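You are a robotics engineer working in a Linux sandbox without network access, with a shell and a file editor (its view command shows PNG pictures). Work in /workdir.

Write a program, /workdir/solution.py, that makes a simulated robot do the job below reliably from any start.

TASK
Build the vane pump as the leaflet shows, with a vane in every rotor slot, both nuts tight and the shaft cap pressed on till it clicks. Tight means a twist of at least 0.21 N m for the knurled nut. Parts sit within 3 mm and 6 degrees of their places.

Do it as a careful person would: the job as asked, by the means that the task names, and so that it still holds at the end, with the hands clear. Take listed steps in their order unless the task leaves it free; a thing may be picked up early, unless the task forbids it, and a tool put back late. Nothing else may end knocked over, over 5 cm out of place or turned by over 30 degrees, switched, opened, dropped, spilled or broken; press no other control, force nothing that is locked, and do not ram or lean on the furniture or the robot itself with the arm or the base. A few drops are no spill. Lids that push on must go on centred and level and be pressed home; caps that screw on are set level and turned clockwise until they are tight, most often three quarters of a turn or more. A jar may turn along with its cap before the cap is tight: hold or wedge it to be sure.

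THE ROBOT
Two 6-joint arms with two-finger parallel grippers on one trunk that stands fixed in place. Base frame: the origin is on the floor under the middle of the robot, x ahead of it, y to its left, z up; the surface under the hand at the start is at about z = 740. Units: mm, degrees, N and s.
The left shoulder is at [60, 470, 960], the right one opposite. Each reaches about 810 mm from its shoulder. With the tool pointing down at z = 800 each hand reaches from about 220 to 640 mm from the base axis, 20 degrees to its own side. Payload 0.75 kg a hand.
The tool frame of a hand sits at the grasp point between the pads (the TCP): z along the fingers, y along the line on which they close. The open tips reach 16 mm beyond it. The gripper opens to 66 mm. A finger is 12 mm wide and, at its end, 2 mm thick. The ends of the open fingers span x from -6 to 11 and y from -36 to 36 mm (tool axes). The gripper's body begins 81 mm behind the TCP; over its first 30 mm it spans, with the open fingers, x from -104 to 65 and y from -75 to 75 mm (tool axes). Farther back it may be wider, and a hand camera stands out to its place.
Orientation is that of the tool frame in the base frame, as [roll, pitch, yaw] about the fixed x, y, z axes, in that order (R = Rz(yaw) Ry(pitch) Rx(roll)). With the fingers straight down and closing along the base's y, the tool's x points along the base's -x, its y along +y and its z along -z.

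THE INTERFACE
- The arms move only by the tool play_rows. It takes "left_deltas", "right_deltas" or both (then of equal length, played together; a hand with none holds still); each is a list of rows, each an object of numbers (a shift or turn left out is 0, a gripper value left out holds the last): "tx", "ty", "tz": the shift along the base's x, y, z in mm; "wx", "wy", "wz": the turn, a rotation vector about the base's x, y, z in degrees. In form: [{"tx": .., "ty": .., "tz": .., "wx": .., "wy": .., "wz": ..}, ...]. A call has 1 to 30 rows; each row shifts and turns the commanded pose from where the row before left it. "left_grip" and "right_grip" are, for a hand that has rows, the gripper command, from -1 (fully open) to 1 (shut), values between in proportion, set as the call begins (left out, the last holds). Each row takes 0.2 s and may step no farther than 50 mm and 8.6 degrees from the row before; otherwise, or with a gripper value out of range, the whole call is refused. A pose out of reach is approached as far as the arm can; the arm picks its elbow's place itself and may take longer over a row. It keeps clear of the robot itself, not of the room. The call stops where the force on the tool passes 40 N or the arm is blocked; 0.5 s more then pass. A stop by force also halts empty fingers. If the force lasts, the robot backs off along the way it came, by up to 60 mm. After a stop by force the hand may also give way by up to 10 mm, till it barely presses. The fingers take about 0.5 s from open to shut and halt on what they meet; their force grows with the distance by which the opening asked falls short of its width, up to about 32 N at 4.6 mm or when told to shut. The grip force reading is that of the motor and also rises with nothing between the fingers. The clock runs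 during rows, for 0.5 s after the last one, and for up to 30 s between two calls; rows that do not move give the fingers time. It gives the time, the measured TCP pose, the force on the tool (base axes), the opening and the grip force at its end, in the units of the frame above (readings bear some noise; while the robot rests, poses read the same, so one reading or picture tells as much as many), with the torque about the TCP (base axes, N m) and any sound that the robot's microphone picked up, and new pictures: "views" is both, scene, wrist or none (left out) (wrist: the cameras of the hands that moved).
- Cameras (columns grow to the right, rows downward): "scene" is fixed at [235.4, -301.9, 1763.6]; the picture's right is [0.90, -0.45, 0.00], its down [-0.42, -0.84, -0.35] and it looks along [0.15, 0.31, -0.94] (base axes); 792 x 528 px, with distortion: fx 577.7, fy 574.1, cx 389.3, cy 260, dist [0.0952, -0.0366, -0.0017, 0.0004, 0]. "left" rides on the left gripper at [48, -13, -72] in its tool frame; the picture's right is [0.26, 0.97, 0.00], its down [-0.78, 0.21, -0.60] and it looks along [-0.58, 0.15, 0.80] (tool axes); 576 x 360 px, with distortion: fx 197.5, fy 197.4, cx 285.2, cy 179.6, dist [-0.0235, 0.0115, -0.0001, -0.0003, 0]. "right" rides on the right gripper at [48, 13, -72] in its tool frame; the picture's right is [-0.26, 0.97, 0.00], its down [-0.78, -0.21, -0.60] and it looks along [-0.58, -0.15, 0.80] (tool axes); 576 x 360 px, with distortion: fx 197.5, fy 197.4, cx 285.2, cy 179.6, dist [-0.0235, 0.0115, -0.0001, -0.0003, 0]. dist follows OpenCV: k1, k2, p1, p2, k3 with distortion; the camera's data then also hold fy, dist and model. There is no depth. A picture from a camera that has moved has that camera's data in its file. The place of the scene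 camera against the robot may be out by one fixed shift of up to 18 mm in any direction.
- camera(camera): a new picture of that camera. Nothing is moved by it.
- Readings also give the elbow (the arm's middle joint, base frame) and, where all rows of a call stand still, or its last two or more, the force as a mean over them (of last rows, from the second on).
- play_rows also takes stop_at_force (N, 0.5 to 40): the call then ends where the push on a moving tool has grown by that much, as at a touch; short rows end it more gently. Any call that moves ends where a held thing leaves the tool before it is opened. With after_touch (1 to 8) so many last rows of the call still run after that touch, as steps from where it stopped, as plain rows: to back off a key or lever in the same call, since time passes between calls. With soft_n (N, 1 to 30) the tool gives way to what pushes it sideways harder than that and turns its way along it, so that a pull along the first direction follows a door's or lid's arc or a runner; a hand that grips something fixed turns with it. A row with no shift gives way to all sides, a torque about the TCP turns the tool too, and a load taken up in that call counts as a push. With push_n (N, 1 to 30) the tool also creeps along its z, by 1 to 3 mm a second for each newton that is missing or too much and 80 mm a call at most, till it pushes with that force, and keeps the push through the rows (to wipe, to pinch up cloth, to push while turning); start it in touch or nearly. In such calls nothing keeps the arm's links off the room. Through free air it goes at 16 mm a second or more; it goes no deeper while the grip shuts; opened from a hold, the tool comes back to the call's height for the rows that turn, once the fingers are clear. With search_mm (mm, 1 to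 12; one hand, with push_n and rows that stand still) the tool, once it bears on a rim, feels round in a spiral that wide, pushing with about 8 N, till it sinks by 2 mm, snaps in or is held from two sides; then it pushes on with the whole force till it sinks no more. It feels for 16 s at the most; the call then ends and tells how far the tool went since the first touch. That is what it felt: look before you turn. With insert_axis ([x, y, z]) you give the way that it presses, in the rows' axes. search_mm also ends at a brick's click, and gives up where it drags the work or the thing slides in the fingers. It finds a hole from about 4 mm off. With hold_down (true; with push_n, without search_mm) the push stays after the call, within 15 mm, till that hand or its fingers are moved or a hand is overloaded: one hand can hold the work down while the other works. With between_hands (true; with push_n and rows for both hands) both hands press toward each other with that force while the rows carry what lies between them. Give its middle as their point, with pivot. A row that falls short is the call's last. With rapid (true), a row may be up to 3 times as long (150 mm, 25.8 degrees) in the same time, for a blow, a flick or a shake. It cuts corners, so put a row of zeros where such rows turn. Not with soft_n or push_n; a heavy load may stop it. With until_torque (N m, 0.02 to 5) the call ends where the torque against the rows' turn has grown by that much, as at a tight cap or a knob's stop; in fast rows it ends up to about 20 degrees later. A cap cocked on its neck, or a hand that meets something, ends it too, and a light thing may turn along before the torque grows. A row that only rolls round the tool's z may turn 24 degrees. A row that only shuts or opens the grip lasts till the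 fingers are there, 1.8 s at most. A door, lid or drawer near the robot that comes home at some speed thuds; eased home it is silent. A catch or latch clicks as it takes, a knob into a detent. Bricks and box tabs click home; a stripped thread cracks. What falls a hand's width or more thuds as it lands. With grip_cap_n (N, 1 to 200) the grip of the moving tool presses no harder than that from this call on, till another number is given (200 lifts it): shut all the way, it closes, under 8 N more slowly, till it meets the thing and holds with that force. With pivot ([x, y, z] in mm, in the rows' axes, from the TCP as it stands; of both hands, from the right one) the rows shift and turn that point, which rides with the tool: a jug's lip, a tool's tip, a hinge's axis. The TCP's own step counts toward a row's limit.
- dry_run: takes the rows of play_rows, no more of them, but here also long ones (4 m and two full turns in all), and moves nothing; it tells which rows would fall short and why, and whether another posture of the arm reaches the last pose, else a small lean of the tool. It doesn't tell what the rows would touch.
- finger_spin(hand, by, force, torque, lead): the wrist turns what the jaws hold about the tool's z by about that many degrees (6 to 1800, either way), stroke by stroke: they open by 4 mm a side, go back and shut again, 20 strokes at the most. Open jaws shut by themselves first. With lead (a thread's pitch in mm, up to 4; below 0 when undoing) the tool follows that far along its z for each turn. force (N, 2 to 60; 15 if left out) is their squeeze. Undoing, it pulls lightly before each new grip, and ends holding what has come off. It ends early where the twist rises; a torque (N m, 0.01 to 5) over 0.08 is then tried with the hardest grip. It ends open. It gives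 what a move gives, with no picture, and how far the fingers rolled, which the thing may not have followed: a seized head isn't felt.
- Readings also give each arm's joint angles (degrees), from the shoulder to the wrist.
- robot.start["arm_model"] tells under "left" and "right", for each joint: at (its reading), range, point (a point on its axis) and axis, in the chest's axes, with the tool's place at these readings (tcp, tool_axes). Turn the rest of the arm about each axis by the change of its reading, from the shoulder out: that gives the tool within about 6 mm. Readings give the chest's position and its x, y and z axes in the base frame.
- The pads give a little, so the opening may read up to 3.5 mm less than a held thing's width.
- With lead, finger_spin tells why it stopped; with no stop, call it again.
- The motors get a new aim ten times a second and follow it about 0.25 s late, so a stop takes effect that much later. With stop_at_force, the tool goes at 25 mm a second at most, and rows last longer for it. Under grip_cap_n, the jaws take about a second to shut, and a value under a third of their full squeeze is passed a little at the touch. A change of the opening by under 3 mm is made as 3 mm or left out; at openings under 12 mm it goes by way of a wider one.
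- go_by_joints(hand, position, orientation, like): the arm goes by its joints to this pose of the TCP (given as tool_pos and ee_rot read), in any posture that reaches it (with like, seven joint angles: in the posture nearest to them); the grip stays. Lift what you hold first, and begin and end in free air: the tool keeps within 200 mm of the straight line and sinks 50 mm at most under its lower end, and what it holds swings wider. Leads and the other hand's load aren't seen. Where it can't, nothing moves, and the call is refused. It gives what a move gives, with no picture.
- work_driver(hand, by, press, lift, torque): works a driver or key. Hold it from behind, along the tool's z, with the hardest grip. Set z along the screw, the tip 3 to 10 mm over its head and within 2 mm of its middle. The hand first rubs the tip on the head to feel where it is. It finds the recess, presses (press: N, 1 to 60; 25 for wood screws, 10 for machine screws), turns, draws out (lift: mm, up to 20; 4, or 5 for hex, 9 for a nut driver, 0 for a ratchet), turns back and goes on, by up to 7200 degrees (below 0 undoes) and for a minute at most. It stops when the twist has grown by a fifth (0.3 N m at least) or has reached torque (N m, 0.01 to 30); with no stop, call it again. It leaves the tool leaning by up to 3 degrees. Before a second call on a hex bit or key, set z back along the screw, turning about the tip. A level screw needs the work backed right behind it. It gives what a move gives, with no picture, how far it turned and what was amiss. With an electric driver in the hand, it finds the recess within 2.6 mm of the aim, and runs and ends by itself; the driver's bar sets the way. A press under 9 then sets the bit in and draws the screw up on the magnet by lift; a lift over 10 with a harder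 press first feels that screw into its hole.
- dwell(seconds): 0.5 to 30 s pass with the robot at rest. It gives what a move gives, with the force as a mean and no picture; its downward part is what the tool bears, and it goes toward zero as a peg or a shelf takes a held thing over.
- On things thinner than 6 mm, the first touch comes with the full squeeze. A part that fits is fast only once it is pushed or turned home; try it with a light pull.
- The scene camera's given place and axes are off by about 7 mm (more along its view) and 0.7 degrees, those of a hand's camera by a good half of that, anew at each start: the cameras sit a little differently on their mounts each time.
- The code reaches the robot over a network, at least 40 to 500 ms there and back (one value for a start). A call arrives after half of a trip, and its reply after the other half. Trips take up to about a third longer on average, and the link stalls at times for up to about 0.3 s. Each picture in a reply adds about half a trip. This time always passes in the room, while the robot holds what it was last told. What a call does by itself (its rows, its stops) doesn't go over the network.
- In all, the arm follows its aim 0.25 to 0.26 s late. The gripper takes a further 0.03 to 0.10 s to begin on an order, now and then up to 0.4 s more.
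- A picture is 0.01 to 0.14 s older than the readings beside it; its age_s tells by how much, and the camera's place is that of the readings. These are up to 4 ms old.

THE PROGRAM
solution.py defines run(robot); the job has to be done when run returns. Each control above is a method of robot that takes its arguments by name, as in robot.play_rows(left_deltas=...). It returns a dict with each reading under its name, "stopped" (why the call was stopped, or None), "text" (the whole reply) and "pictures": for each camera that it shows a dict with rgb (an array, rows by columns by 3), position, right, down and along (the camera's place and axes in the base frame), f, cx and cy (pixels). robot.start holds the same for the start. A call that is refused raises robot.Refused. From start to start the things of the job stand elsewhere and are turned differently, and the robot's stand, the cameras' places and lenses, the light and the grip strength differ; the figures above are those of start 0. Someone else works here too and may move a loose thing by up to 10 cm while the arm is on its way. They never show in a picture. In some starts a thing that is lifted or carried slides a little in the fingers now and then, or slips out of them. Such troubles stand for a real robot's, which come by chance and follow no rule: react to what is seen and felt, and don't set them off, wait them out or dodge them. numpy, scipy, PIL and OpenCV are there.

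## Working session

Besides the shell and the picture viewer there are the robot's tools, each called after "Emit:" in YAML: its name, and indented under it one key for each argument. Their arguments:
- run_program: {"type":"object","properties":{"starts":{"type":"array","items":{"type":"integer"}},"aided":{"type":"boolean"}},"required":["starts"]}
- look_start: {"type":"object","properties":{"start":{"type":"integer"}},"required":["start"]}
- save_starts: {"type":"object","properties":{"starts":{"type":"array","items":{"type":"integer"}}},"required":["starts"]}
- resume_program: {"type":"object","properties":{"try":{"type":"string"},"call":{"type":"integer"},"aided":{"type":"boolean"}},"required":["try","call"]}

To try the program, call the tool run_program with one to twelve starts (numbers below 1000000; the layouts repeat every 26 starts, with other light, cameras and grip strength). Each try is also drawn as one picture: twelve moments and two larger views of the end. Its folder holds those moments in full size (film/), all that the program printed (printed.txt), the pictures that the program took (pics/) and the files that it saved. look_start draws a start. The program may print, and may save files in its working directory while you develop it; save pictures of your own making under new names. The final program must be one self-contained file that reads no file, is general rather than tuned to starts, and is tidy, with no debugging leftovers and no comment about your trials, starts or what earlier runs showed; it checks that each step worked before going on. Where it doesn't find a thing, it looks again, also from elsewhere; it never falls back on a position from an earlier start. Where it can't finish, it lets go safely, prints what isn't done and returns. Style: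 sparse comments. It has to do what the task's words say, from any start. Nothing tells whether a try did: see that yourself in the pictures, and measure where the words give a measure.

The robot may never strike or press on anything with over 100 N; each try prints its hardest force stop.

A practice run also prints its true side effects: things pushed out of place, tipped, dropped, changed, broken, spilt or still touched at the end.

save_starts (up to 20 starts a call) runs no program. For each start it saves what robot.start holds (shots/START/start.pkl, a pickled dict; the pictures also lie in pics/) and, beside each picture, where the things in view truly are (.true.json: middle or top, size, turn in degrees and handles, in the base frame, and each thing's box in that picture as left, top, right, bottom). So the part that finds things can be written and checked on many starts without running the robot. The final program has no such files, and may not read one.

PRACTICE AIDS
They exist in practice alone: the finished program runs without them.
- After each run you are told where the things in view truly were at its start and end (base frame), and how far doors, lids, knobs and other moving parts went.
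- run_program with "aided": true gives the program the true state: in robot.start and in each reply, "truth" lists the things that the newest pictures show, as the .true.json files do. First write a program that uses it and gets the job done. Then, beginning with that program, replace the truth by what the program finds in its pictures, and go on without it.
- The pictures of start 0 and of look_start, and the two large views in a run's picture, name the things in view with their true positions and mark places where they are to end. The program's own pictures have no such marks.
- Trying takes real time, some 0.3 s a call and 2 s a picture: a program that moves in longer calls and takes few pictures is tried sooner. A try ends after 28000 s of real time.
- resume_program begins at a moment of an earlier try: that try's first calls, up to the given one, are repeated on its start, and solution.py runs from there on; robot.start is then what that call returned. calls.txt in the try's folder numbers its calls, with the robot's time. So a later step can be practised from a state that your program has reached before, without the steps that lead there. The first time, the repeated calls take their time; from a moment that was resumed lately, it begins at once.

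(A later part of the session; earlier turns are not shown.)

```bash
cd /workdir && cat src/h_plan.py src/i_cell.py
```

```text
# ---------------------------------------------------------------- clearance, ways and grips

FAR = 30.0
TILTS = np.arange(-40, 66, 5)


class Body:
    """Solids and skin points of several shapes in one frame."""

    def __init__(self, placed=(), grow=0.0):
        self.solids = [s.at(M, grow) for shape, M in placed for s in shape.solids]
        self.skin = np.vstack([np.zeros((0, 3))] + [xf(M, shape.skin) for shape, M in placed])
        self.grow = np.full(len(self.skin), grow)

    def __add__(self, other):
        both = Body()
        both.solids, both.skin = self.solids + other.solids, np.vstack([self.skin, other.skin])
        both.grow = np.r_[self.grow, other.grow]
        return both

    def clearance(self, poses, room):
        """How near this body comes to the table or to room, at each pose; FAR at the most."""
        R, p = poses[:, :3, :3], poses[:, :3, 3]
        skin = self.skin @ R.transpose(0, 2, 1) + p[:, None]
        gap = np.minimum(skin[..., 2].min(1) - TABLE, FAR)
        low, high = skin.min((0, 1)) - FAR - 15, skin.max((0, 1)) + FAR + 15
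        keep = ((room.skin > low) & (room.skin < high)).all(1)
        points, grow = room.skin[keep], room.grow[keep]
        for s in self.solids:
            i, j = np.nonzero(cdist(R @ s.centre + p, points) < s.radius + FAR)
            np.minimum.at(gap, i, s.distance(np.einsum('nk,nkj->nj', points[j] - p[i], R[i])) - grow[j])
        flat_skin = skin.reshape(-1, 3)
        for s in room.solids:
            if norm(np.clip(s.centre, low, high) - s.centre) < s.radius:
                i = np.flatnonzero(cdist(flat_skin, s.centre[None])[:, 0] < s.radius + FAR)
                np.minimum.at(gap, i // len(self.skin), s.distance(flat_skin[i]))
        return gap


def things_body(things):
    return Body([(t.kind.shape, t.pose()) for t in things])


def hand_body(opening, load=None, at=np.eye(4), grow=0.0):
    return Body([(hand_shape(round(opening)), at)] + ([(load.kind.shape, at @ load.M)] if load else []), grow)


def arm_body(arm, pose=None):
    """A hand with its load and forearm, and a margin, as something for the other hand to keep clear of."""
    pose = arm.pose() if pose is None else pose
    _, _, points = chain(arm.name, np.nan_to_num(inverse(arm.name, pose)))
    forearm = Shape().hull([p + c for p in points[2:4] for c in grid(*[(-36, 36)] * 3)])
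    return hand_body(arm.hand.opening, arm.load, pose, 12) + Body([(forearm, np.eye(4))], 12)


def crowding(gap, least, ample):
    return np.where(gap < least, np.inf, np.maximum(1 - (gap - least) / (ample - least), 0) ** 2)


def pinches(azimuths, height):
    """Tool poses, by azimuth and tilt, that pinch the z axis with the fingertips down to height."""
    poses = np.array([[tool((0, 0, 0), a, t) for t in TILTS] for a in azimuths])
    lowest = (poses[..., 2, :3] @ np.array([(8.1, 0, 16.3), (-1.8, 0, 16.3)]).T).min(-1)
    poses[..., :3, 3] = -poses[..., :3, :3] @ PINCH
    poses[..., 2, 3] = height - lowest
    return poses


@functools.lru_cache(None)
def grip_poses(kind, hold):
    """A hold as tool poses in the thing's frame, by like side, azimuth on that side and tilt."""
    centre = UP * (hold.height + 5)
    poses = frame(centre + (hold.x, 0, 0), rx(hold.roll)) @ frame(-centre) @ pinches(hold.azimuths, hold.height)
    return np.array([flat(yaw=side) @ inv(hold.rest) @ poses for side in range(0, 360, kind.period or 10)])


def above_ground(kind, hold, rest):
    """Which grips of a hold keep the hand off the table while the thing lies on it in a rest."""
    grips = flat(z=TABLE + 1.5) @ rest @ grip_poses(kind, hold)
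    return (hand_body(hold.width).clearance(grips.reshape(-1, 4, 4), Body()) > 0.5).reshape(grips.shape[:-2])


def skews(kind, hold):
    """Small turns by which the open fingers may stand askew to a plate, which they then square up: price, turn."""
    angles = grid((0, 5, -5), (0, 8, -8), [0]) if kind in PLATES and not hold.spare else [(0, 0, 0)]
    return [(abs(roll) / 10 + abs(yaw) / 20, frame(kind.middle, rz(yaw) @ rx(roll)) @ frame(-kind.middle))
            for roll, yaw, _ in angles]


def pose_costs(hand, poses, rise, weight=0.0, room=None, first=None, then=None):
    """How awkward it is to come down by rise to each tool pose, with the fingers at one opening and then at another."""
    shape, poses = poses.shape[:-2], poses.reshape(-1, 4, 4)
    above, near = (poses + frame(shift) - np.eye(4) for shift in (rise, 1.5 * UP))
    q, q_above = inverse(hand, poses), inverse(hand, above)
    cost = np.maximum(strain(q), strain(q_above)) + 0.4 * (poses[:, 2, 2] + 1)
    cost += 0.1 * (np.nan_to_num(q[:, 5]) / 90) ** 2 + np.where(np.abs(q - q_above).max(1) < 60, 0, np.inf)
    cost += np.interp(burden(hand, poses, weight), (900, 1050, 1150), (0, 0.9, 3.5))
    if room is not None:
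        for opening, at, least, ample, price in ((first, near, -0.5, 4, 3), (then, near, -2.5, 3, 1), (first, above, 1, 10, 0.7)):
            i = np.flatnonzero(cost < np.inf)
            if len(i):
                cost[i] += price * crowding(hand_body(opening).clearance(at[i], room), least, ample)
    return cost.reshape(shape)


def joint_path(corners, pace=1.0):
    path = []
    for a, b in zip(corners, corners[1:]):
        n = int(np.max(np.abs(b - a) / JOINT_PACE / pace)) + 1
        path += [a + (b - a) * (k + 1) / n for k in range(n)]
    return path


def safest(arm, ways, room):
    """The first of the ways, given by corners, that is clear and within the shoulder's strength; else nearly so, or None."""
    body, best = hand_body(max(arm.hand.opening, arm.asked), arm.load), (-5.0, None)
    for corners in ways:
        path = np.array([corners[0]] + joint_path(corners, 0.4))
        poses = np.array([forward(arm.name, q) for q in path])
        went, gap = np.r_[0, np.cumsum(norm(np.diff(poses[:, :3, 3], axis=0), axis=1))], body.clearance(poses, room)
        need = np.minimum(np.minimum(gap[0] + 0.2 * went, gap[-1] + 0.2 * (went[-1] - went)) - 1, 20)
        hoist = -np.diff(path[:, 1]).clip(None, 0) @ (burden(arm.name, poses[1:], arm.weight) > STALL)
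        spare = min((gap - need).min(), 1 - 3 * hoist)
        if spare > 0:
            return corners
        best = max(best, (spare, corners), key=lambda c: c[0])
    return best[1]


def find_way(arm, goal, room):
    """Corners, in joint angles, of a clear way to goal; None if there is none."""
    a, b = arm.hand.joints(), inverse(arm.name, goal)
    if np.isnan(b).any():
        return None

    def lifted(q, height, back=0):
        pose = forward(arm.name, q)
        inward = (shoulder(arm.name) - pose[:3, 3]) * (1, 1, 0)
        for more in (0, 15, 40):
            up = inverse(arm.name, shifted(pose, UP * height + inward / norm(inward) * (back + more)))
            if strain(up) < np.inf and np.abs(up - q).max() < 70:
                return up
        return q - (0, height / 10, 0, 0, 0, 0)

    home = inverse(arm.name, home_pose(arm.name))
    ways, lifts = [[a, b]], [(25, 0), (55, 0), (40, 50), (90, 0), (90, 60), (140, 20), (60, 120), (160, 100)]
    for lift in lifts:
        up_a, up_b = lifted(a, *lift), lifted(b, *lift)
        ways += [[a, up_a, b], [a, up_b, b], [a, up_a, up_b, b]]
    for height in (30, 70, 130):
        ways += [[a, lifted(a, height), home, lifted(b, height), b]]
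    if max(arm.burden(a), arm.burden(b)) > HEAVY:
        ways += [[a, lifted(a, *lift), lifted(b, height, 130), b] for lift in lifts + [(0, 60), (110, 160)] for height in (20, 60)]
    return safest(arm, sorted(ways, key=lambda w: len(arm.paced(joint_path(w)))), room)


def tuck(arm, room):
    """Corners of a way that eases the shoulder without it: the elbow lifts the load, and the wrist swings it inward."""
    q, ways = arm.hand.joints(), []
    for height, aside, yaw in grid((0, 35, 65, 90), (0, 10, -10, 20, -20), (50, -50, 90, -90, 130, -130, 165, -165)):
        up = by_elbow(arm.name, raised(arm.pose(), height), q[1])
        pose = forward(arm.name, up + (aside, 0, 0, 0, 0, 0))
        wrist = frame(xf(pose, (0, 0, -WRIST)))
        poses = np.array([wrist @ flat(yaw=yaw * k / 4) @ inv(wrist) @ pose for k in range(5)])
        way = np.vstack([q, up, inverse(arm.name, poses), by_elbow(arm.name, raised(poses[-1], -height), q[1])])
        ways += [list(w) for w in (way[:-1], way) if (strain(w[1:]) < np.inf).all() and np.abs(np.diff(w, axis=0)).max() < 70
                 and arm.burden(w[-1]) < arm.burden(q) - 20]
    return safest(arm, sorted(ways, key=lambda w: max(arm.burden(w[-1]), HEAVY - 30) + len(joint_path(w))), room)


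def home_pose(hand):
    return tool((300, 400 * SIDES[hand], 1000), -15 * SIDES[hand], -5)


def parks(hand):
    side = SIDES[hand]
    return [tool((230, 640 * side, 1020), 42 * side, -10), home_pose(hand), tool((250, 170 * side, 1060), -55 * side, -5)]


def shadow(hand, pose, eye, points):
    """Which points an arm at a tool pose hides from eye."""
    joints = np.vstack([chain(hand, inverse(hand, pose))[2][1:4], pose[:3, 3]])
    links = np.vstack(np.linspace(joints[:-1], joints[1:], 8)) - eye
    along = links @ ((points - eye) / norm(points - eye, axis=1)[:, None]).T
    return ((along > 0) & ((links ** 2).sum(1)[:, None] - along ** 2 < 80 ** 2)).any(0)


def viewpoints(hand, target, distances, elevations, aims=(11, 24)):
    """Tool poses from which the hand's camera has target clear of its fingers."""
    poses = []
    for azimuth, elevation, aim, distance in itertools.product(range(0, 360, 15), elevations, aims, distances):
        pose = tool((0, 0, 0), azimuth, 90 - elevation - aim)
        eye = target - rz(azimuth) @ ry(elevation) @ (distance, 0, 0)
        poses.append(shifted(pose, eye - xf(pose, CAMERA[hand][:3, 3])))
    return np.array(poses)


# ---------------------------------------------------------------- the robot in its room

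TABLE_AREA, LEAFLET_AREA = (225, 790, -600, 640), (560, 900, -350, 350)
LEANS = {**dict.fromkeys(PLATES, (9, 9)), **dict.fromkeys((NUT, CAP, ROTOR), (2, 3))}
FIRM, TUMBLED = (0.3, 0.15), (4, 10)
LEVELS = (0, 10, 15, 18, 26)
IN_PLACE = (0.2, 0.2, 0.05, 0.3, 0.3, 0.5)


def area_round(point, reach):
    return max(point[0] - reach, TABLE_AREA[0]), point[0] + reach, point[1] - reach, point[1] + reach


class Cell:
    def __init__(self, robot):
        self.robot, self.world = robot, World()
        self.arms = {name: Arm(self, name) for name in SIDES}
        self.clicked = False
        self.take(robot.start)
        self.base, self.tray, self.board, self.leaflet, self.ring, self.cover, self.cap, *self.nuts = (
            Thing(self.world, kind) for kind in (BASE, TRAY, BOARD, LEAFLET, RING, COVER, CAP, NUT, NUT))
        *self.pins, self.shaft, self.rotor = (Thing(self.world, kind) for kind, _ in TRAY_PLACES[:4])
        self.vanes = [Thing(self.world, VANE) for _ in range(6)]
        self.bronze, self.steel = (Thing(self.world, kind) for kind, _ in BOARD_PLACES)
        self.views = {}

    def take(self, reply):
        for arm in self.arms.values():
            arm.take(reply)
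        heard = ' '.join(line for line in reply.get('text', '').split('\n') if line.startswith('heard'))
        self.clicked |= 'snap' in heard or 'click' in heard
        return reply

    def other(self, arm):
        return self.arms['left' if arm.name == 'right' else 'right']

    def room(self, *without):
        held = [arm.load for arm in self.arms.values()]
        return things_body([t for t in self.world.known() if t not in without and t not in held])

    def snap(self, *arms):
        reply = self.take(self.robot.play_rows(views='wrist', **{arm.name + '_deltas': [{}] for arm in arms}))
        return {arm: reply['pictures'].get(arm.name) or self.robot.camera(camera=arm.name)['pictures'][arm.name]
                for arm in arms}

    def look(self, arms, *focus, jolt=1.0):
        """Takes pictures with the hands' cameras and fits the things in focus, the loads and what lies near."""
        for t in self.world.things:
            t.score = t.size = 0.0
        loads = [arm.load for arm in self.arms.values() if arm.load]
        for load in loads:
            load.doubt(pinch_doubt(load.M, 0.2 * jolt, 0.6 * jolt))
        for arm, picture in self.snap(*arms).items():
            self.views[arm] = View(picture)
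        for arm in arms:
            self.fit_view(arm, [t.root() for t in focus], loads)

    def fit_view(self, arm, focus, loads):
        view, camera = self.views[arm], arm.hand.camera
        rays = {t: camera.pose()[:3, 3] - t.middle() for t in self.world.known()
                if t.root() is t and t is not self.leaflet and t not in focus + loads}
        near = [t for t, ray in rays.items() if norm(ray) < min(180 + t.kind.radius, 2.2 * ray[2])]
        for lead in sorted(dict.fromkeys(focus + loads), key=lambda t: t.parent is not arm.hand):
            if lead not in loads:
                self.world.observe(view, camera, self.world.group(lead), 0.4, arm.hand.loosen)
            elif lead.size < 10:
                self.world.observe(view, camera, [lead], 0.36, lambda: lead.doubt(pinch_doubt(lead.M, 3, 7)))
            else:
                self.world.observe(view, camera, [lead], 0.45)
        for lead in near:
            self.world.observe(view, camera, self.world.group(lead), 0.62)

    def go(self, arm, goal):
        """Takes a hand to goal by a clear way, if there is one."""
        other = arm_body(self.other(arm))
        free = hand_body(max(arm.hand.opening, arm.asked), arm.load).clearance(goal[None], other)[0] > 2
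        if free and arm.burden(arm.hand.joints()) > HEAVY + 10 and (corners := tuck(arm, self.room() + other)):
            arm.follow(joint_path(corners))
        corners = find_way(arm, goal, self.room() + other) if free else None
        if corners is None:
            return False
        arm.follow(joint_path(corners))
        if norm(delta(arm.pose(), goal)[:3]) > 4:
            arm.settle(arm.aim)
        if norm(delta(arm.pose(), goal)[:3]) > 30:
            raise Trouble(f'the {arm.name} hand was held up on its way')
        return True

    def go_home(self, arm):
        return self.go(arm, home_pose(arm.name))

    def travel(self, arm, goal):
        """Takes a hand to goal, sending the other one home if it is in the way."""
        if not self.go(arm, goal) and not (self.go_home(self.other(arm)) and self.go(arm, goal)):
            raise Trouble(f'the {arm.name} hand finds no clear way')

    def make_room(self, arm, poses):
        other = self.other(arm)
        if hand_body(OPEN, arm.load).clearance(np.array(poses), arm_body(other)).min() < 2:
            self.go_home(other)

    def calibrate(self, arm):
        done = 0
        for opening in (OPEN, 22, 44, 56, 32):
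            arm.grip(opening, 4)
            done += self.world.calibrate(self.snap(arm)[arm], arm.hand)
            if done == 2:
                break
        arm.grip(OPEN)
        if not done:
            raise Trouble(f'the {arm.name} camera does not show its fingers')

    def ground(self, points):
        """The height of what lies uppermost at points of the table."""
        heights = TABLE + np.arange(125)
        columns = (points * (1, 1, 0))[:, None] + np.outer(heights, UP)
        inside = np.any([s.distance(columns) < 0.1 for s in self.room().solids if s.radius > 32], 0)
        return np.where(inside, heights, TABLE).max(-1)

    def sightings(self, view, camera, thing, area, lean, anyhow=False):
        """Where a view may show a thing that stands on the table, or that lies anyhow on anything."""
        kind, thing.known = thing.kind, False
        twins = [t.middle() for t in self.world.known() if t.kind is kind]

        def likely(pose):
            middle = xf(pose, kind.middle)
            if any(norm((middle - twin)[:2]) < kind.high[0] + 6 for twin in twins):
                return False
            if kind.holds and self.leaflet.known and xf(inv(self.leaflet.pose()), middle)[0] > -25:
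                return False
            under = self.ground(xf(pose, kind.spots)) - xf(pose, kind.shape.skin)[:, 2].min() if len(levels) > 1 else [0]
            return min(under) < 4 and max(under) > -4

        levels = [BODY_TOP if kind is BASE else TABLE + 7 if kind in PLATES else TABLE]
        if anyhow and kind in SMALL:
            levels = [*(TABLE + np.array(LEVELS)), *self.ground(self.base.pose()[None, :3, 3])]
        rests = [flat(z=z) @ rest for z in levels for rest in (kind.rests if thing.fell else kind.rests[:1])]
        return self.world.find(view, camera, kind, rests, area, lean, likely)

    def seek(self, view, camera, thing, area=TABLE_AREA, least=0.5, anyhow=False):
        """Looks for a thing in a view, and enters it."""
        kind, lean = thing.kind, LEANS.get(thing.kind, FIRM)
        found = self.sightings(view, camera, thing, area, lean, anyhow)
        if not found or found[0][0] < least:
            return False
        score, pose, level = found[0]
        if kind in (BASE, BOARD, TRAY) and yaw_of(pose) > 0:
            pose, level = pose @ flat(yaw=180), level @ flat(yaw=180)
        self.world.enter(view, camera, thing, (score, pose, level), lean)
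        contents = {TRAY: zip(self.pins + [self.shaft, self.rotor] + self.vanes, TRAY_PLACES),
                    BOARD: zip((self.bronze, self.steel), BOARD_PLACES)}
        for part, (_, M) in contents.get(kind, ()):
            if not part.seen:
                part.put(thing, M, IN_PLACE)
        return True

    def inspect(self, arm, target, distance, apart=None):
        """Brings a hand's camera to look down on target, from another side than apart; False if it has no such view."""
        views, room = viewpoints(arm.name, target, (distance, distance + 40), (50, 65, 80), (14,)), self.room()
        q, eyes = inverse(arm.name, views), views[:, :3, 3] + views[:, :3, :3] @ CAMERA[arm.name][:3, 3]
        cost = strain(q) + np.nan_to_num(np.abs(q - arm.hand.joints())).max(1) / 100 + 0.6 * views[:, 2, 2]
        if apart is not None:
            cost += 8 * np.maximum((eyes - target) @ (apart - target) / norm(eyes - target, axis=1) / norm(apart - target) - 0.6, 0)
        order = np.argsort(cost)[:min((cost < np.inf).sum(), 50)]
        if len(order):
            screens = [s for s in room.solids if s.distance(target) > 0]
            cost[order] += 2 * crowding(hand_body(OPEN, arm.load).clearance(views[order], room), 20, FAR)
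            cost[order] += [2 * hidden(screens, eyes[i], target[None]).mean() for i in order]
        if not len(order) or cost[order].min() == np.inf:
            return False
        self.travel(arm, views[order[cost[order].argmin()]])
        return True

    def nearest(self, point):
        return self.arms['left' if point[1] > 0 else 'right']

    def look_at(self, point, distance, *focus, apart=None):
        """Looks down on a point with the nearer hand that can, and returns that hand."""
        distance += 0 if self.base.known and self.tray.known else 70
        for arm in self.nearest(point), self.other(self.nearest(point)):
            if not arm.load and self.inspect(arm, point, distance, apart):
                self.look([arm], *focus)
                return arm
        return None

    def seek_near(self, arm, thing, point, reach, least):
        return self.seek(self.views[arm], arm.hand.camera, thing, area_round(point, reach), least, True)

    def borne_out(self, thing):
        """Looks at a thing from near, and forgets it if it is neither there nor close by."""
        point = thing.middle()
        thing.unsettle(3, 0, 0, 0)
        arm = self.look_at(point, 150, thing)
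        thing.known = bool(arm) and (thing.score > 0.48 or self.seek_near(arm, thing, point, 70, 0.58))
        return thing.known

    def overviews(self):
        """Pictures from the scene camera, with the arms parked so that each shows what the ones before hid."""
        eye, points = self.world.scene.pose()[:3, 3], np.array(grid(range(260, 700, 30), range(-500, 530, 30), [TABLE]))
        for _ in range(3):
            if len(points):
                for name, arm in self.arms.items():
                    self.go(arm, min(parks(name), key=lambda pose: shadow(name, pose, eye, points).sum()))
                points = points[np.any([shadow(name, arm.pose(), eye, points) for name, arm in self.arms.items()], 0)]
                yield View(self.robot.camera(camera='scene')['pictures']['scene'])

    def pinpoint(self, thing, point):
        """Looks at a point from two sides, and enters a fallen thing in the pose that both pictures bear out best."""
        kind, shots, guesses, eye, room = thing.kind, [], [], None, self.room()
        for way in (1, -1):
            arm = self.look_at(point, 140, apart=eye)
            if not arm:
                return False
            view, camera = self.views[arm], arm.hand.camera
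            eye = camera.pose()[:3, 3]
            shots.append((view, inv(camera.pose()), self.world.solids_but(camera, BOARD)))
            guesses += [(f[1], way) for f in self.sightings(view, camera, thing, area_round(point, 45), TUMBLED, True)[:7]]
        body = Body([(kind.shape, np.eye(4))])
        fits = [fit_shots(kind, pose, shots[::way]) for pose, way in guesses]
        log('   fits', *['%.0f/%.2f/t%.0f/%.0f' % (f[0], f[1], tilt_of(f[2]), body.clearance(f[2][None], room)[0]) for f in sorted(fits, key=lambda f: -f[0])[:5]])
        fits = [f for f in fits if f[1] > 0.5 and -5 < body.clearance(f[2][None], room)[0] < 7]
        if not fits:
            return False
        self.enter_fallen(thing, max(fits, key=lambda f: f[0])[2])
        self.world.observe(view, camera, [thing], 0.45)
        return True

    def enter_fallen(self, thing, pose):
        """Enters a thing at a pose, level on its ground if it is nearly so; of like ends the handier is its top."""
        kind, point = thing.kind, xf(pose, thing.kind.middle)
        if kind in (PIN, VANE, ROTOR) and pose[:3, 2] @ (shoulder(self.nearest(point).name) - point + 1000 * UP) < 0:
            pose = pose @ frame(kind.height * UP, ry(180))
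        if kind is not VANE and abs(pose[2, 2]) < 0.7:
            pose = pose @ flat(yaw=heading(-pose[2, :2]))
        level = kind.level(pose, self.ground(xf(pose, kind.spots)).max())
        rests = norm(kind.attitude(level) - kind.attitude(pose)) < 0.15 and norm(xf(level, kind.middle) - point) < 4.5
        thing.put(None, level if rests else pose, np.zeros(6))
        thing.unsettle(*((3, 0.5, 0.7, 3) if rests else (3, 2, 3, 3)))

    def follow_up(self, view, camera, thing, area, least, tried):
        """Looks for a thing in a view and then from near; tried lists the places that proved wrong."""
        if not thing.fell or thing.kind not in SMALL:
            return self.seek(view, camera, thing, area, least, True) and self.borne_out(thing)
        most = len(tried) + 3
        for score, pose, _ in self.sightings(view, camera, thing, area, TUMBLED, True):
            point = xf(pose, thing.kind.middle)
            if score > least - 0.13 and len(tried) < most and all(norm(point - p) > 22 for p in tried):
                tried.append(point)
                log('   try', S(point, 0), '%.2f' % score)
                if self.pinpoint(thing, point):
                    return True
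        return False

    def seek_about(self, thing, point, distance, tried, apart=None):
        arm = self.look_at(point, distance, apart=apart)
        return bool(arm) and self.follow_up(self.views[arm], arm.hand.camera, thing, area_round(point, 160), 0.45, tried)

    def locate(self, thing):
        """Finds a thing anew: round about where it was, then from the scene camera, then all over the table."""
        holder, last, tried = thing.parent, [thing.middle()] if thing.seen else [], []
        if thing.known and holder in (self.tray, self.board):
            self.look_at(last[0], 220, holder)
            if holder.score < 0.4:
                self.locate(holder)
                self.look_at(thing.middle(), 180, thing)
            if thing.score > 0.48:
                return
        thing.known = False
        for point in last:
            point, camera = point * (1, 1, 0) + UP * (TABLE + 20), self.nearest(point).hand.camera
            if self.seek_about(thing, point, 200, tried) or self.seek_about(thing, point, 250, tried, camera.pose()[:3, 3]):
                return
        if any(self.follow_up(view, self.world.scene, thing, TABLE_AREA, 0.4, tried) for view in self.overviews()):
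            return
        thing.fell = True
        places = np.array(grid((350, 560), range(-450, 500, 225), [TABLE + 10]))
        for point in sorted(places, key=lambda p: norm(p - last[0]) if last else 0):
            if self.seek_about(thing, point, 210, tried):
                return
        raise Lost(f'the {thing.kind.name} is nowhere to be seen')

    def survey(self):
        self.world.scene.put(None, View(self.robot.start['pictures']['scene']).pose, (12, 12, 13, 0.6, 0.6, 0.6))
        for name, arm in self.arms.items():
            arm.jump(home_pose(name))
            self.calibrate(arm)
        things = (self.leaflet, self.tray, self.base, self.board, self.cover, self.ring, self.cap, *self.nuts)
        for view in self.overviews():
            for thing in things:
                if not thing.known:
                    area = LEAFLET_AREA if thing is self.leaflet else TABLE_AREA
                    self.seek(view, self.world.scene, thing, area, 0.55 if thing.kind in LEANS else 0.4)
            if all(thing.known for thing in things):
                break
        for thing in (self.board, self.base, self.tray):
            if thing.known:
                self.look_at(thing.middle(), 230, thing)
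            if not thing.known or thing.score < 0.4:
                self.locate(thing)
```

```bash
cd /workdir && cat src/j_hands.py
```

```text
# ---------------------------------------------------------------- picking and fitting

Plan = collections.namedtuple('Plan', 'cost arm hold grip seat', defaults=(np.inf, None, None, None, None))
EASY = 1.3
HOVER = 28.0


@dataclasses.dataclass(eq=False)
class Seat:
    """Where a thing belongs, on a parent or on the table.

    entries are the heights above it at which the thing meets something; it is let go at the height end.
    It comes down from the side that drift points to. ways are its choices of price, lean and end."""
    parent: Thing
    M: np.ndarray
    entries: tuple = (0,)
    end: float = 0.0
    drift: tuple = (0, 0, 0)
    lean: tuple = (0, 0, 0)
    ways: tuple = ()

    def pose(self, height=0.0):
        shift = UP * height + np.multiply(self.drift, max(height - self.entries[0] - 4, 0))
        return (self.parent.pose() if self.parent else np.eye(4)) @ moved(self.M, np.r_[shift, self.lean])

    def turned(self, M):
        return dataclasses.replace(self, M=self.M @ M)

    def choices(self):
        return [(price, dataclasses.replace(self, lean=lean, end=end)) for price, lean, end in self.ways] or [(0, self)]

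    def offset(self, thing):
        """How a thing lies against the seat: shift and turn in the axes of a level seat."""
        M = inv(self.parent.pose()) @ thing.pose() if self.parent else thing.pose()
        return local_delta(self.M, moved(M, -np.r_[0, 0, 0, self.lean]))

    def holds(self, thing, height=2.8):
        """Whether a thing is in line with the seat and at most a height above it."""
        off = self.offset(thing)
        return thing.known and norm(off[:2]) < 3.5 and -4 < off[2] < height


def approach_way(pose):
    """The direction nearest to straight up that keeps a thing midway between the fingers."""
    way = UP - pose[:3, 1] * pose[2, 1]
    return way / norm(way)


def pairing(pick, place, hold):
    """Cost of each grip at the pick, with the best like side for it at the place."""
    barred = np.where((TILTS < hold.tilts[0]) | (TILTS > hold.tilts[1]), np.inf, 0)
    return pick + place.min(-3, keepdims=True) + np.maximum(10 - TILTS, 0) / 60 + barred + hold.price


class Fitter(Cell):
    def __init__(self, robot):
        super().__init__(robot)
        self.seats, self.begun, self.shunned = {}, {}, collections.Counter()

    def pick_costs(self, arm, thing, pose, hold, more=Body()):
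        """Costs by skew, like side, azimuth and tilt; more is something else that is in the way."""
        grips, room = grip_poses(thing.kind, hold), self.room(thing) + more
        return np.array([price + pose_costs(arm.name, pose @ skew @ grips, 45 * UP, thing.kind.weight, room,
                                            hold.wide, hold.width)
                         for price, skew in skews(thing.kind, hold)])

    def place_costs(self, arm, kind, seat, hold, room):
        """Costs by the seat's choice, like side, azimuth and tilt."""
        return np.array([price + pose_costs(arm.name, way.pose(way.end) @ grip_poses(kind, hold),
                                            (way.pose(way.entries[0] + HOVER) - way.pose(way.end))[:3, 3], kind.weight,
                                            room, hold.width - 1, hold.loose) for price, way in seat.choices()])

    def places(self, thing, seat):
        """The costs of putting a thing on a seat, by arm and hold."""
        room = self.room(thing)
        return {(arm, hold): self.place_costs(arm, thing.kind, seat, hold, room) + self.shunned[thing, arm, hold]
                for arm in self.arms.values() for hold in thing.kind.holds
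                if (not hold.spare if seat.parent else hold.suits(thing.pose()))}

    def plan(self, thing, seat, places=None, pose=None, former=Plan()):
        """How a thing is best taken from pose to its seat, which is turned to suit the grip."""
        kind, best, pose = thing.kind, Plan(), thing.pose() if pose is None else pose
        for (arm, hold), place in (places or self.places(thing, seat)).items():
            if place.min() + hold.price >= best.cost + 0.3 or not hold.suits(pose):
                continue
            cost = pairing(self.pick_costs(arm, thing, pose, hold), place.min(0), hold)
            grips = grip_poses(kind, hold)
            askew = np.array([skew @ grips for _, skew in skews(kind, hold)])
            if former.arm is arm:
                cost -= 0.3 * (np.abs(askew - former.grip).max((-2, -1)) < 1e-6)
            i = np.unravel_index(cost.argmin(), cost.shape)
            if cost[i] < best.cost:
                way, side = np.unravel_index(place[..., i[2], i[3]].argmin(), place.shape[:2])
                turned = seat.choices()[way][1].turned(grips[side, i[2], i[3]] @ inv(grips[i[1:]]))
                best = Plan(cost[i], arm, hold, askew[i], turned)
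        return best

    def free_spots(self, thing, rest, period):
        """Poses for a thing in a rest on free parts of the table, and how cramped each is."""
        points = np.array(grid(range(280, 601, 40), range(-400, 401, 40), [TABLE]), float)
        reach = xf(rest, thing.kind.shape.skin)[:, 0].max()
        gaps = np.min([s.distance(points + UP * 8) for s in self.room(thing).solids], 0) - reach
        yaws = range(0, period or 1, 20)
        return (np.array([flat(*p, yaw) @ rest for p in points[gaps > 22] for yaw in yaws]),
                np.repeat(crowding(gaps[gaps > 22], 22, 110), len(yaws)))

    def layover(self, thing, rest, seat, places):
        """The cost of changing the grip at a free spot of the table, and that spot."""
        kind = thing.kind
        spots, cramped = self.free_spots(thing, rest, kind.period if tilt_of(rest) < 45 else 360)
        legs = np.full((2, len(spots)), np.inf)
        for arm, hold in itertools.product(self.arms.values(), kind.holds):
            first, second, clear = hold.suits(thing.pose()), (arm, hold) in places and hold.suits(rest), above_ground(kind, hold, rest)
            if clear.any() and (first or second):
                there = np.full((len(spots), *clear.shape), np.inf, np.float32)
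                there[:, clear] = pose_costs(arm.name, spots[:, None] @ grip_poses(kind, hold)[clear], 45 * UP, kind.weight)
                if first:
                    pick = self.pick_costs(arm, thing, thing.pose(), hold).min(0)
                    legs[0] = np.minimum(legs[0], pairing(pick, there, hold).min((1, 2, 3)))
                if second:
                    legs[1] = np.minimum(legs[1], pairing(there, places[arm, hold].min(0), hold).min((1, 2, 3)))
        hoped, best = legs.sum(0), (np.inf, None)
        for i in np.argsort(hoped + 0.7 * cramped + norm(spots[:, :3, 3] - thing.middle(), axis=1) / 2000)[:90:3]:
            if hoped[i] < best[0] - 0.25:
                spot = Seat(None, spots[i])
                cost = self.plan(thing, spot).cost + self.plan(thing, seat, places, spots[i]).cost
                best = min(best, (cost, spot), key=lambda b: b[0])
        return best

    def over(self, thing, grip, height):
        pose = thing.pose() @ grip
        return shifted(pose, approach_way(pose) * height)

    def confirm(self, arm, thing):
        self.look([arm], thing)
        if thing.score < 0.38:
            thing.unsettle(1.5, 0, 0, 2)
            arm.hand.loosen()
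            thing.size = 0.0
            if not self.world.observe(self.views[arm], arm.hand.camera, [thing], 0.48):
                raise Trouble(f'the {thing.kind.name} is not where it was')

    def reach_round(self, arm, thing, grip, clear):
        """Lowers the open fingers round a thing, starting over whenever one of them lands on it."""
        for _ in range(3):
            self.confirm(arm, thing)
            arm.line(self.over(thing, grip, clear - 3), 3)
            arm.trim(self.over(thing, grip, clear - 3), across=1.2, height=3)
            arm.line(self.over(thing, grip, 1.5), 5, free=False)
            self.look([arm], thing)
            arm.trim(self.over(thing, grip, 0.5), across=1.3, tries=2, free=False)
            if (arm.pose() - self.over(thing, grip, 0))[2, 3] < 3.5:
                return True
            arm.line(self.over(thing, grip, clear + 3), 4, free=False)
            thing.unsettle(1.5, 0, 0, 1.5)
        return False

    def grasp(self, thing, seat, places=None):
        """Takes hold of a thing for its seat: the arm, and the seat turned to suit the grip."""
        kind, plan, root, places = thing.kind, Plan(), thing.root(), places or self.places(thing, seat)
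        for _ in range(4):
            former, plan = plan, self.plan(thing, seat, places, former=plan)
            _, arm, hold, grip, turned = plan
            if not arm:
                raise Trouble(f'no hand can take the {kind.name} to its place')
            clear = kind.depth(hold) + 6
            back = self.over(thing, grip, clear + 10) @ flat(8, 0, -35)
            if former.arm is arm and norm(delta(arm.pose(), back)) < 25:
                break
            self.travel(arm, back)
            if root is not self.base:
                root.unsettle(2.1, *np.multiply(LEANS.get(root.kind, (0, 0)), 0.7), 1)
            self.confirm(arm, thing)
        self.make_room(arm, [self.over(thing, grip, h) for h in (0, 40)])
        arm.line(self.over(thing, grip, clear), 10, wait=1, **arm.fingers(hold.wide))
        arrived = self.reach_round(arm, thing, grip, clear)
        if arrived and hold.height < 1:
            arm.line(self.over(thing, grip, -2), 2, free=False)
        if arrived:
            arm.grip(0, 4)
        if not arrived or not arm.spans(hold.width):
            arm.grip(hold.wide)
            self.shunned[thing, arm, hold] += 0.4
            raise Trouble(f'the fingers missed the {kind.name}')
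        arm.take_up(thing, hold)
        self.look([arm])
        return arm, turned

    def pick(self, thing, seat, places=None):
        arm, seat = self.grasp(thing, seat, places)
        self.begun.pop(thing, None)
        arm.line(raised(arm.pose(), 40), 8)
        self.see_load([arm])
        return arm, seat

    def see_load(self, eyes, *focus, jolt=1.0):
        """Looks, and checks that the first of the hands still has its load."""
        arm = eyes[0]
        if not arm.spans(arm.hold.width):
            raise Trouble(f'the {arm.load.kind.name} has slipped from the fingers')
        self.look(eyes, *focus, jolt=jolt)

    def lay_handy(self, thing, seat, places, anyway=False):
        """Moves a thing to a free spot of the table if one grip will not take it to its seat."""
        kind, slender = thing.kind, thing.kind in SLENDER
        if not thing.known or (self.plan(thing, seat, places).cost > EASY and thing.root() is thing
                               and not self.borne_out(thing)):
            self.locate(thing)
        for relaid in range(2):
            cost = np.inf if anyway else self.plan(thing, seat, places).cost
            detour, spot = (np.inf, None) if slender or cost <= EASY else self.layover(thing, UPRIGHT, seat, places)
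            log('direct %.1f detour %.1f' % (cost, detour))
            if relaid or tilt_of(thing.pose()) < 45 or min(cost, detour) < 7:
                break
            upright = {(arm, hold): np.where(above_ground(kind, hold, UPRIGHT), 0, np.inf)[None]
                       for arm in self.arms.values() for hold in kind.holds}
            price, side = self.layover(thing, kind.rests[1], seat, places if slender else upright)
            log('relay %.1f' % price)
            if not side or price > min(cost, detour) + 3:
                break
            self.set_down(*self.pick(thing, side))
        if detour + (1.0 if kind is VANE else 0.6) < cost:
            self.set_down(*self.pick(thing, spot))

    def fetch(self, thing, seat):
        places = self.places(thing, seat)
        self.lay_handy(thing, seat, places)
        return self.pick(thing, seat, places)

    def watch(self, worker, target, poses):
        """Brings the other hand's camera to where it sees target from another side than the worker's does."""
        arm = self.other(worker)
        views = np.r_[arm.pose()[None], viewpoints(arm.name, target, (135, 175, 230), (12, 25, 40, 55))]
        eyes = views[:, :3, 3] + views[:, :3, :3] @ CAMERA[arm.name][:3, 3]
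        rays = (eyes - target) / norm(eyes - target, axis=1)[:, None]
        own = xf(poses[0], CAMERA[worker.name][:3, 3]) - target
        q = inverse(arm.name, views)
        cost = (strain(q) + 1.5 * (rays[:, :2] @ own[:2] / norm(own[:2])) ** 2 + norm(eyes - target, axis=1) / 150
                + 0.8 * (rays[:, 2] - 0.45) ** 2 + np.nan_to_num(np.abs(q - arm.hand.joints())).max(1) / 500)
        C = xf(inv(arm.hand.camera.pose()), target)
        cost[0] += -0.25 if abs(C[0]) < 0.7 * C[2] and -0.6 * C[2] < C[1] < 0.15 * C[2] else np.inf
        busy = sum((arm_body(worker, pose) for pose in poses), self.room())
        screens = hand_body(worker.hand.opening, None, poses[0]).solids + self.room().solids
        r = min(worker.load.kind.high[0], 20) if worker.load else 10
        marks = target + np.array(grid((-r, r), (-r, r), (3, 15)))
        order = np.argsort(cost)[:min((cost < np.inf).sum(), 150)]
        if len(order):
            cost[order] += 2 * crowding(hand_body(arm.hand.opening).clearance(views[order], busy), 8, 25)
            cost[order] += [2 * hidden(screens, eyes[i], marks).mean() for i in order]
        for i in sorted(order, key=lambda i: cost[i])[:4]:
            if cost[i] < np.inf and (i == 0 or self.go(arm, views[i])):
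                return [worker, arm]
        self.make_room(worker, poses)
        return [worker]

    def above(self, arm, seat, height):
        """Tool pose that has the load at a height above its seat."""
        return seat.pose(height) @ inv(arm.load.M)

    def aim_at(self, seat, height, eyes):
        arm = eyes[0]
        for _ in range(3):
            off = seat.offset(arm.load)
            if norm(off[:2]) < 0.7 and norm(off[3:]) < 0.43 * arm.load.kind.slant and abs(off[2] - height) < 2:
                break
            arm.trim(self.above(arm, seat, height), arm.load.M[:3, 3], 0.7, 2, 2)
            self.see_load(eyes, seat.parent)

    def line_up(self, arm, seat, later=()):
        """Brings the load to above where it enters, and returns its hand and the one that watches."""
        entry = seat.entries[0]
        self.travel(arm, self.above(arm, seat, entry + HOVER))
        self.see_load([arm], seat.parent)
        poses = [self.above(arm, seat, h) for h in (entry + 3, seat.end, entry + 40)]
        eyes = self.watch(arm, seat.pose(entry)[:3, 3], poses + list(later))
        self.begun[arm.load] = seat
        self.see_load(eyes, seat.parent)
        for height, step in ((11, 8), (4, 3)):
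            arm.line(self.above(arm, seat, entry + height), step)
            self.see_load(eyes, seat.parent)
        self.aim_at(seat, entry + 3, eyes)
        return eyes

    def lower(self, seat, eyes):
        """Works the load down to where it is let go, backing off wherever it catches."""
        arm, stalls, tries, slack = eyes[0], 0, 0, 0.0
        thing = arm.load
        off = seat.offset(thing)
        while off[2] > seat.end + 1:
            height = off[2]
            ahead = max([e for e in seat.entries if e < height + 4], default=-np.inf)
            step = 4.5 if height < ahead + 4 else min(max(height - ahead - 2, 4.5), 14)
            arm.sway(*(self.above(arm, seat, h - slack) for h in (height, max(height - step, seat.end - 2))), thing.M[:3, 3],
                     0.8 + 0.5 * stalls, 0.6 * stalls * bool(thing.kind.period), step / 6.5)
            if seat.parent is self.rotor:
                self.rotor.doubt((0.05, 0.05, 0, 0, 0, 1))
            self.see_load(eyes, seat.parent, jolt=3)
            off = seat.offset(thing)
            log('   off', S(off))
            stalls, slack = (stalls + 1, min(slack + 2.5, 7.5)) if height - off[2] < 1.2 else (0, slack / 2)
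            perched = norm(off[:2]) > 1.2 and any(abs(off[2] - e) < 2 for e in seat.entries)
            if stalls and off[2] < seat.end + 2.8 and not perched and norm(off[3:5]) < thing.kind.slant:
                break
            if stalls > (0 if perched else 2) or norm(off[3:5]) > thing.kind.slant:
                stalls, tries, slack = 0, tries + 1, slack / 3
                if tries > 8:
                    raise Trouble(f'the {thing.kind.name} does not go in')
                arm.line(self.above(arm, seat, off[2] + 5), 3, free=False)
                self.see_load(eyes, seat.parent, jolt=3)
                self.aim_at(seat, off[2] + 4, eyes)
                off = seat.offset(thing)

    def release(self, arm, opening):
        arm.drop()
        arm.relax()
        arm.grip(opening)

    def flush(self, vane, eyes):
        """Whether a steep view has a vane's colour in its slot and none round about; None without such a view."""
        points = xf(vane.pose(), grid((-3, 0, 3), [0], [22.4]) + grid((-3, 1, 5), (-5.5, 5.5), [22.4]) + grid((-9, 11.5), [0], [22.4]))
        for arm in eyes:
            view, camera = self.views[arm], arm.hand.camera
            C, ray = xf(inv(camera.pose()), points), camera.pose()[:3, 3] - points[1]
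            shown = view.shows(C) & ~hidden(self.world.solids_but(camera, VANE, RING, ROTOR), np.zeros(3), C)
            if ray[2] > 0.5 * norm(ray) and norm(ray) < 200 and shown[:3].sum() > 1 and shown[3:].sum() > 4:
                brown = view.sample(view.likeness('brown'), C) > 0.8
                log('   flush', arm.name, shown * 1, brown * 1)
                return brown[:3][shown[:3]].mean() > 0.6 and (brown & shown)[3:].sum() < 2
        return None

    def on_seat(self, thing, seat, eyes):
        """Whether the latest pictures, or more of them, have a thing on its seat."""
        if seat.parent is not self.rotor:
            return thing.score > 0.35 and seat.holds(thing) and norm(seat.offset(thing)[3:5]) < 2.5
        for arm in [None] + eyes[::-1]:
            if arm and self.inspect(arm, seat.pose(22)[:3, 3], 125):
                self.look([arm], self.base)
            thing.M = seat.M
            if self.flush(thing, [arm] if arm else eyes):
                return True
        return False

    def let_go(self, seat, eyes):
        """Leaves the load on its seat, and checks that it is there."""
        arm = eyes[0]
        thing, hold, seat = arm.load, arm.hold, dataclasses.replace(seat, lean=(0, 0, 0))
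        left = inv(seat.parent.pose()) @ thing.pose()
        self.release(arm, hold.loose)
        thing.put(seat.parent, seat.M, (0.3, 0.3, 1.5, 0.7, 0.7, 1.5 * thing.oriented()))
        try:
            arm.line(raised(arm.pose(), thing.kind.depth(hold) + 25), 8)
            self.look(eyes, thing)
            log('   seated', S(seat.offset(thing)), '%.2f' % thing.score, true_of(thing.kind.name, thing.middle()))
            if not self.on_seat(thing, seat, eyes):
                raise Trouble(f'the {thing.kind.name} is not on its seat')
        except Trouble:
            thing.put(seat.parent, left, IN_PLACE)
            raise
        self.fix(thing, seat)

    def fix(self, thing, seat):
        self.begun.pop(thing, None)
        thing.put(seat.parent, seat.M @ flat(yaw=seat.offset(thing)[5]), (0.2, 0.2, 0.2, 0.2, 0.2, 0.7 * thing.oriented()))

    def put_in(self, arm, seat):
        eyes = self.line_up(arm, seat)
        self.lower(seat, eyes)
        self.let_go(seat, eyes)

    def set_down(self, arm, spot):
        thing, hold = arm.load, arm.hold
        self.make_room(arm, [self.above(arm, spot, 0)])
        self.travel(arm, self.above(arm, spot, 35))
        self.see_load([arm])
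        for height in (8, 3, -2, -4):
            arm.line(self.above(arm, spot, height), 4, free=height > 5)
            if height < 0 and (thing.middle() - xf(spot.pose(height + 3), thing.kind.middle))[2] > 0:
                break
        thing.put(None, thing.kind.level(thing.pose(), TABLE), np.zeros(6))
        thing.unsettle(3, *FIRM, 3)
        thing.fell = True
        self.release(arm, hold.wide)
        arm.line(raised(arm.pose(), thing.kind.depth(hold) + 35), 8)
        self.confirm(arm, thing)

    def threaded(self, thing):
        """Whether a thing has entered its seat so far that it stays there when it is let go."""
        return thing in self.begun and self.begun[thing].holds(thing, self.begun[thing].entries[0] - 4)

    def fit(self, thing, seat):
        """Takes a thing to its seat; a plate that has stuck on its way down is worked on from there."""
        if thing.root() is self.base and thing not in self.begun and norm((thing.pose() - seat.pose())[:3, 3]) < 3:
            return
        if seat.entries[0] < 32 or not self.threaded(thing):
            return self.put_in(*self.fetch(thing, seat))
        seat = self.begun[thing]
        arm, _ = self.grasp(thing, seat)
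        eyes = self.watch(arm, thing.middle(), [arm.pose(), self.above(arm, seat, seat.end), raised(arm.pose(), 40)])
        self.lower(seat, eyes)
        self.let_go(seat, eyes)

    def holes(self, thing):
        """The free places in the tray and in the pump body that take a thing."""
        holes = [Seat(self.tray, M, (26 - M[2, 3],), 3) for kind, M in TRAY_PLACES if kind is thing.kind]
        holes += [seat for part, seat in self.seats.items() if part.kind is thing.kind and part.kind in SLENDER]
        return [hole for hole in holes if not any(hole.holds(t) for t in self.world.known() if t is not thing)]

    def put_away(self, arm):
        """Leaves the load wherever that is easiest: a slender one in a hole, others on the table."""
        thing, hold, room, slender = arm.load, arm.hold, self.room(), arm.load.kind in SLENDER
        self.shunned[thing, arm, hold] += 0.7
        self.begun.pop(thing, None)
        spots, cramped = self.free_spots(thing, hold.rest, 360)
        easy = np.argsort(pose_costs(arm.name, spots @ inv(thing.M), 45 * UP, arm.weight) + cramped)[:200]
        costs = cramped[easy] + pose_costs(arm.name, spots[easy] @ inv(thing.M), 45 * UP, arm.weight, room, hold.width, hold.wide)
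        choices = [(costs[i] + 5 * slender, Seat(None, spots[easy[i]])) for i in np.argsort(costs)[:12:4]]
        for hole in self.holes(thing) * slender:
            seats = [hole.turned(flat(yaw=yaw)) for yaw in range(0, 360, thing.kind.period or 10)]
            poses = np.array([self.above(arm, seat, seat.end) for seat in seats])
            costs = pose_costs(arm.name, poses, 60 * UP, arm.weight, room, hold.width, hold.loose)
            choices.append((costs.min() + 2 * (hole.parent is self.base), seats[costs.argmin()]))
        for cost, seat in sorted(choices, key=lambda c: c[0]):
            if cost < np.inf and self.go(arm, self.above(arm, seat, seat.entries[0] + 35)):
                return (self.put_in if seat.parent else self.set_down)(arm, seat)
        self.go_home(self.other(arm))
        raise Trouble(f'there is nowhere to leave the {thing.kind.name}')

    def free_hand(self, arm):
        """Takes a hand out of the work and leaves what it still holds in a safe place."""
        thing = arm.load
        if thing and not arm.spans(arm.hold.width):
            thing.put(None, thing.pose(), np.zeros(6))
            thing.known, thing.fell = False, True
            arm.drop()
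        elif thing and self.threaded(thing):
            parent = self.begun[thing].parent
            thing.put(parent, inv(parent.pose()) @ thing.pose(), IN_PLACE)
            self.release(arm, arm.hold.loose)
        if not arm.load and arm.asked < arm.hand.opening:
            self.release(arm, arm.hand.opening + 8)
        foot = min(thing.pose()[2, 3], arm.pose()[2, 3] - 20) if arm.load else arm.pose()[2, 3] - 16
        rise = min(BODY_TOP + 85 - foot, 85)
        if rise > 0 and norm((arm.pose() - self.base.pose())[:2, 3]) < 70 and arm.straight(raised(arm.pose(), rise)) is not None:
            arm.line(raised(arm.pose(), rise), 5, free=False)
        if arm.load:
            self.put_away(arm)

    def found_in(self, thing, seat):
        """Looks whether a thing that was last over a seat has come down on it, or has stuck on its way there."""
        seat, last = dataclasses.replace(seat, lean=(0, 0, 0), drift=(0, 0, 0)), thing.pose()
        off, thing.known = seat.offset(thing), False
        arm = norm(off[:2]) < 12 and self.look_at(xf(seat.pose(), thing.kind.middle), 130, seat.parent)
        if not arm:
            return False
        guesses = []
        for height in np.arange(0, np.clip(off[2], 0, seat.entries[0] + 3) + 2, 4):
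            guess = raised(seat.M, height), np.array([1, 1, 1.5, 3, 3, 2 * bool(thing.kind.period)]) * (1 if height else 0.4)
            thing.put(seat.parent, *guess)
            found = self.world.match(self.views[arm], arm.hand.camera, [thing])
            log('   in', height, found and '%.2f' % found[1])
            guesses.append((found[1] + 0.03 * (not height) if found else 0, guess))
        score, guess = max(guesses, key=lambda g: g[0])
        thing.put(seat.parent, *(guess if score > 0.45 else guesses[0][1]))
        self.look([arm], thing)
        if (score > 0.45 or seat.parent is self.rotor) and seat.holds(thing) and self.on_seat(thing, seat, [arm]):
            self.fix(thing, seat)
        elif score <= 0.45 or seat.parent is self.rotor and seat.holds(thing):
            thing.put(None, last, np.zeros(6))
            thing.known, thing.fell = False, True
        return thing.known

    def recover(self, thing):
        """Frees the hands after trouble with a thing, and finds out where it is."""
        for arm in self.arms.values():
            self.free_hand(arm)
        if thing in self.begun:
            if self.found_in(thing, self.begun[thing]):
                return
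            del self.begun[thing]
        elif thing.known and thing.root() is self.base and (thing.kind is not NUT or self.borne_out(thing)):
            return
        if thing.known or not any(self.found_in(thing, hole) for hole in self.holes(thing)):
            self.locate(thing)
```

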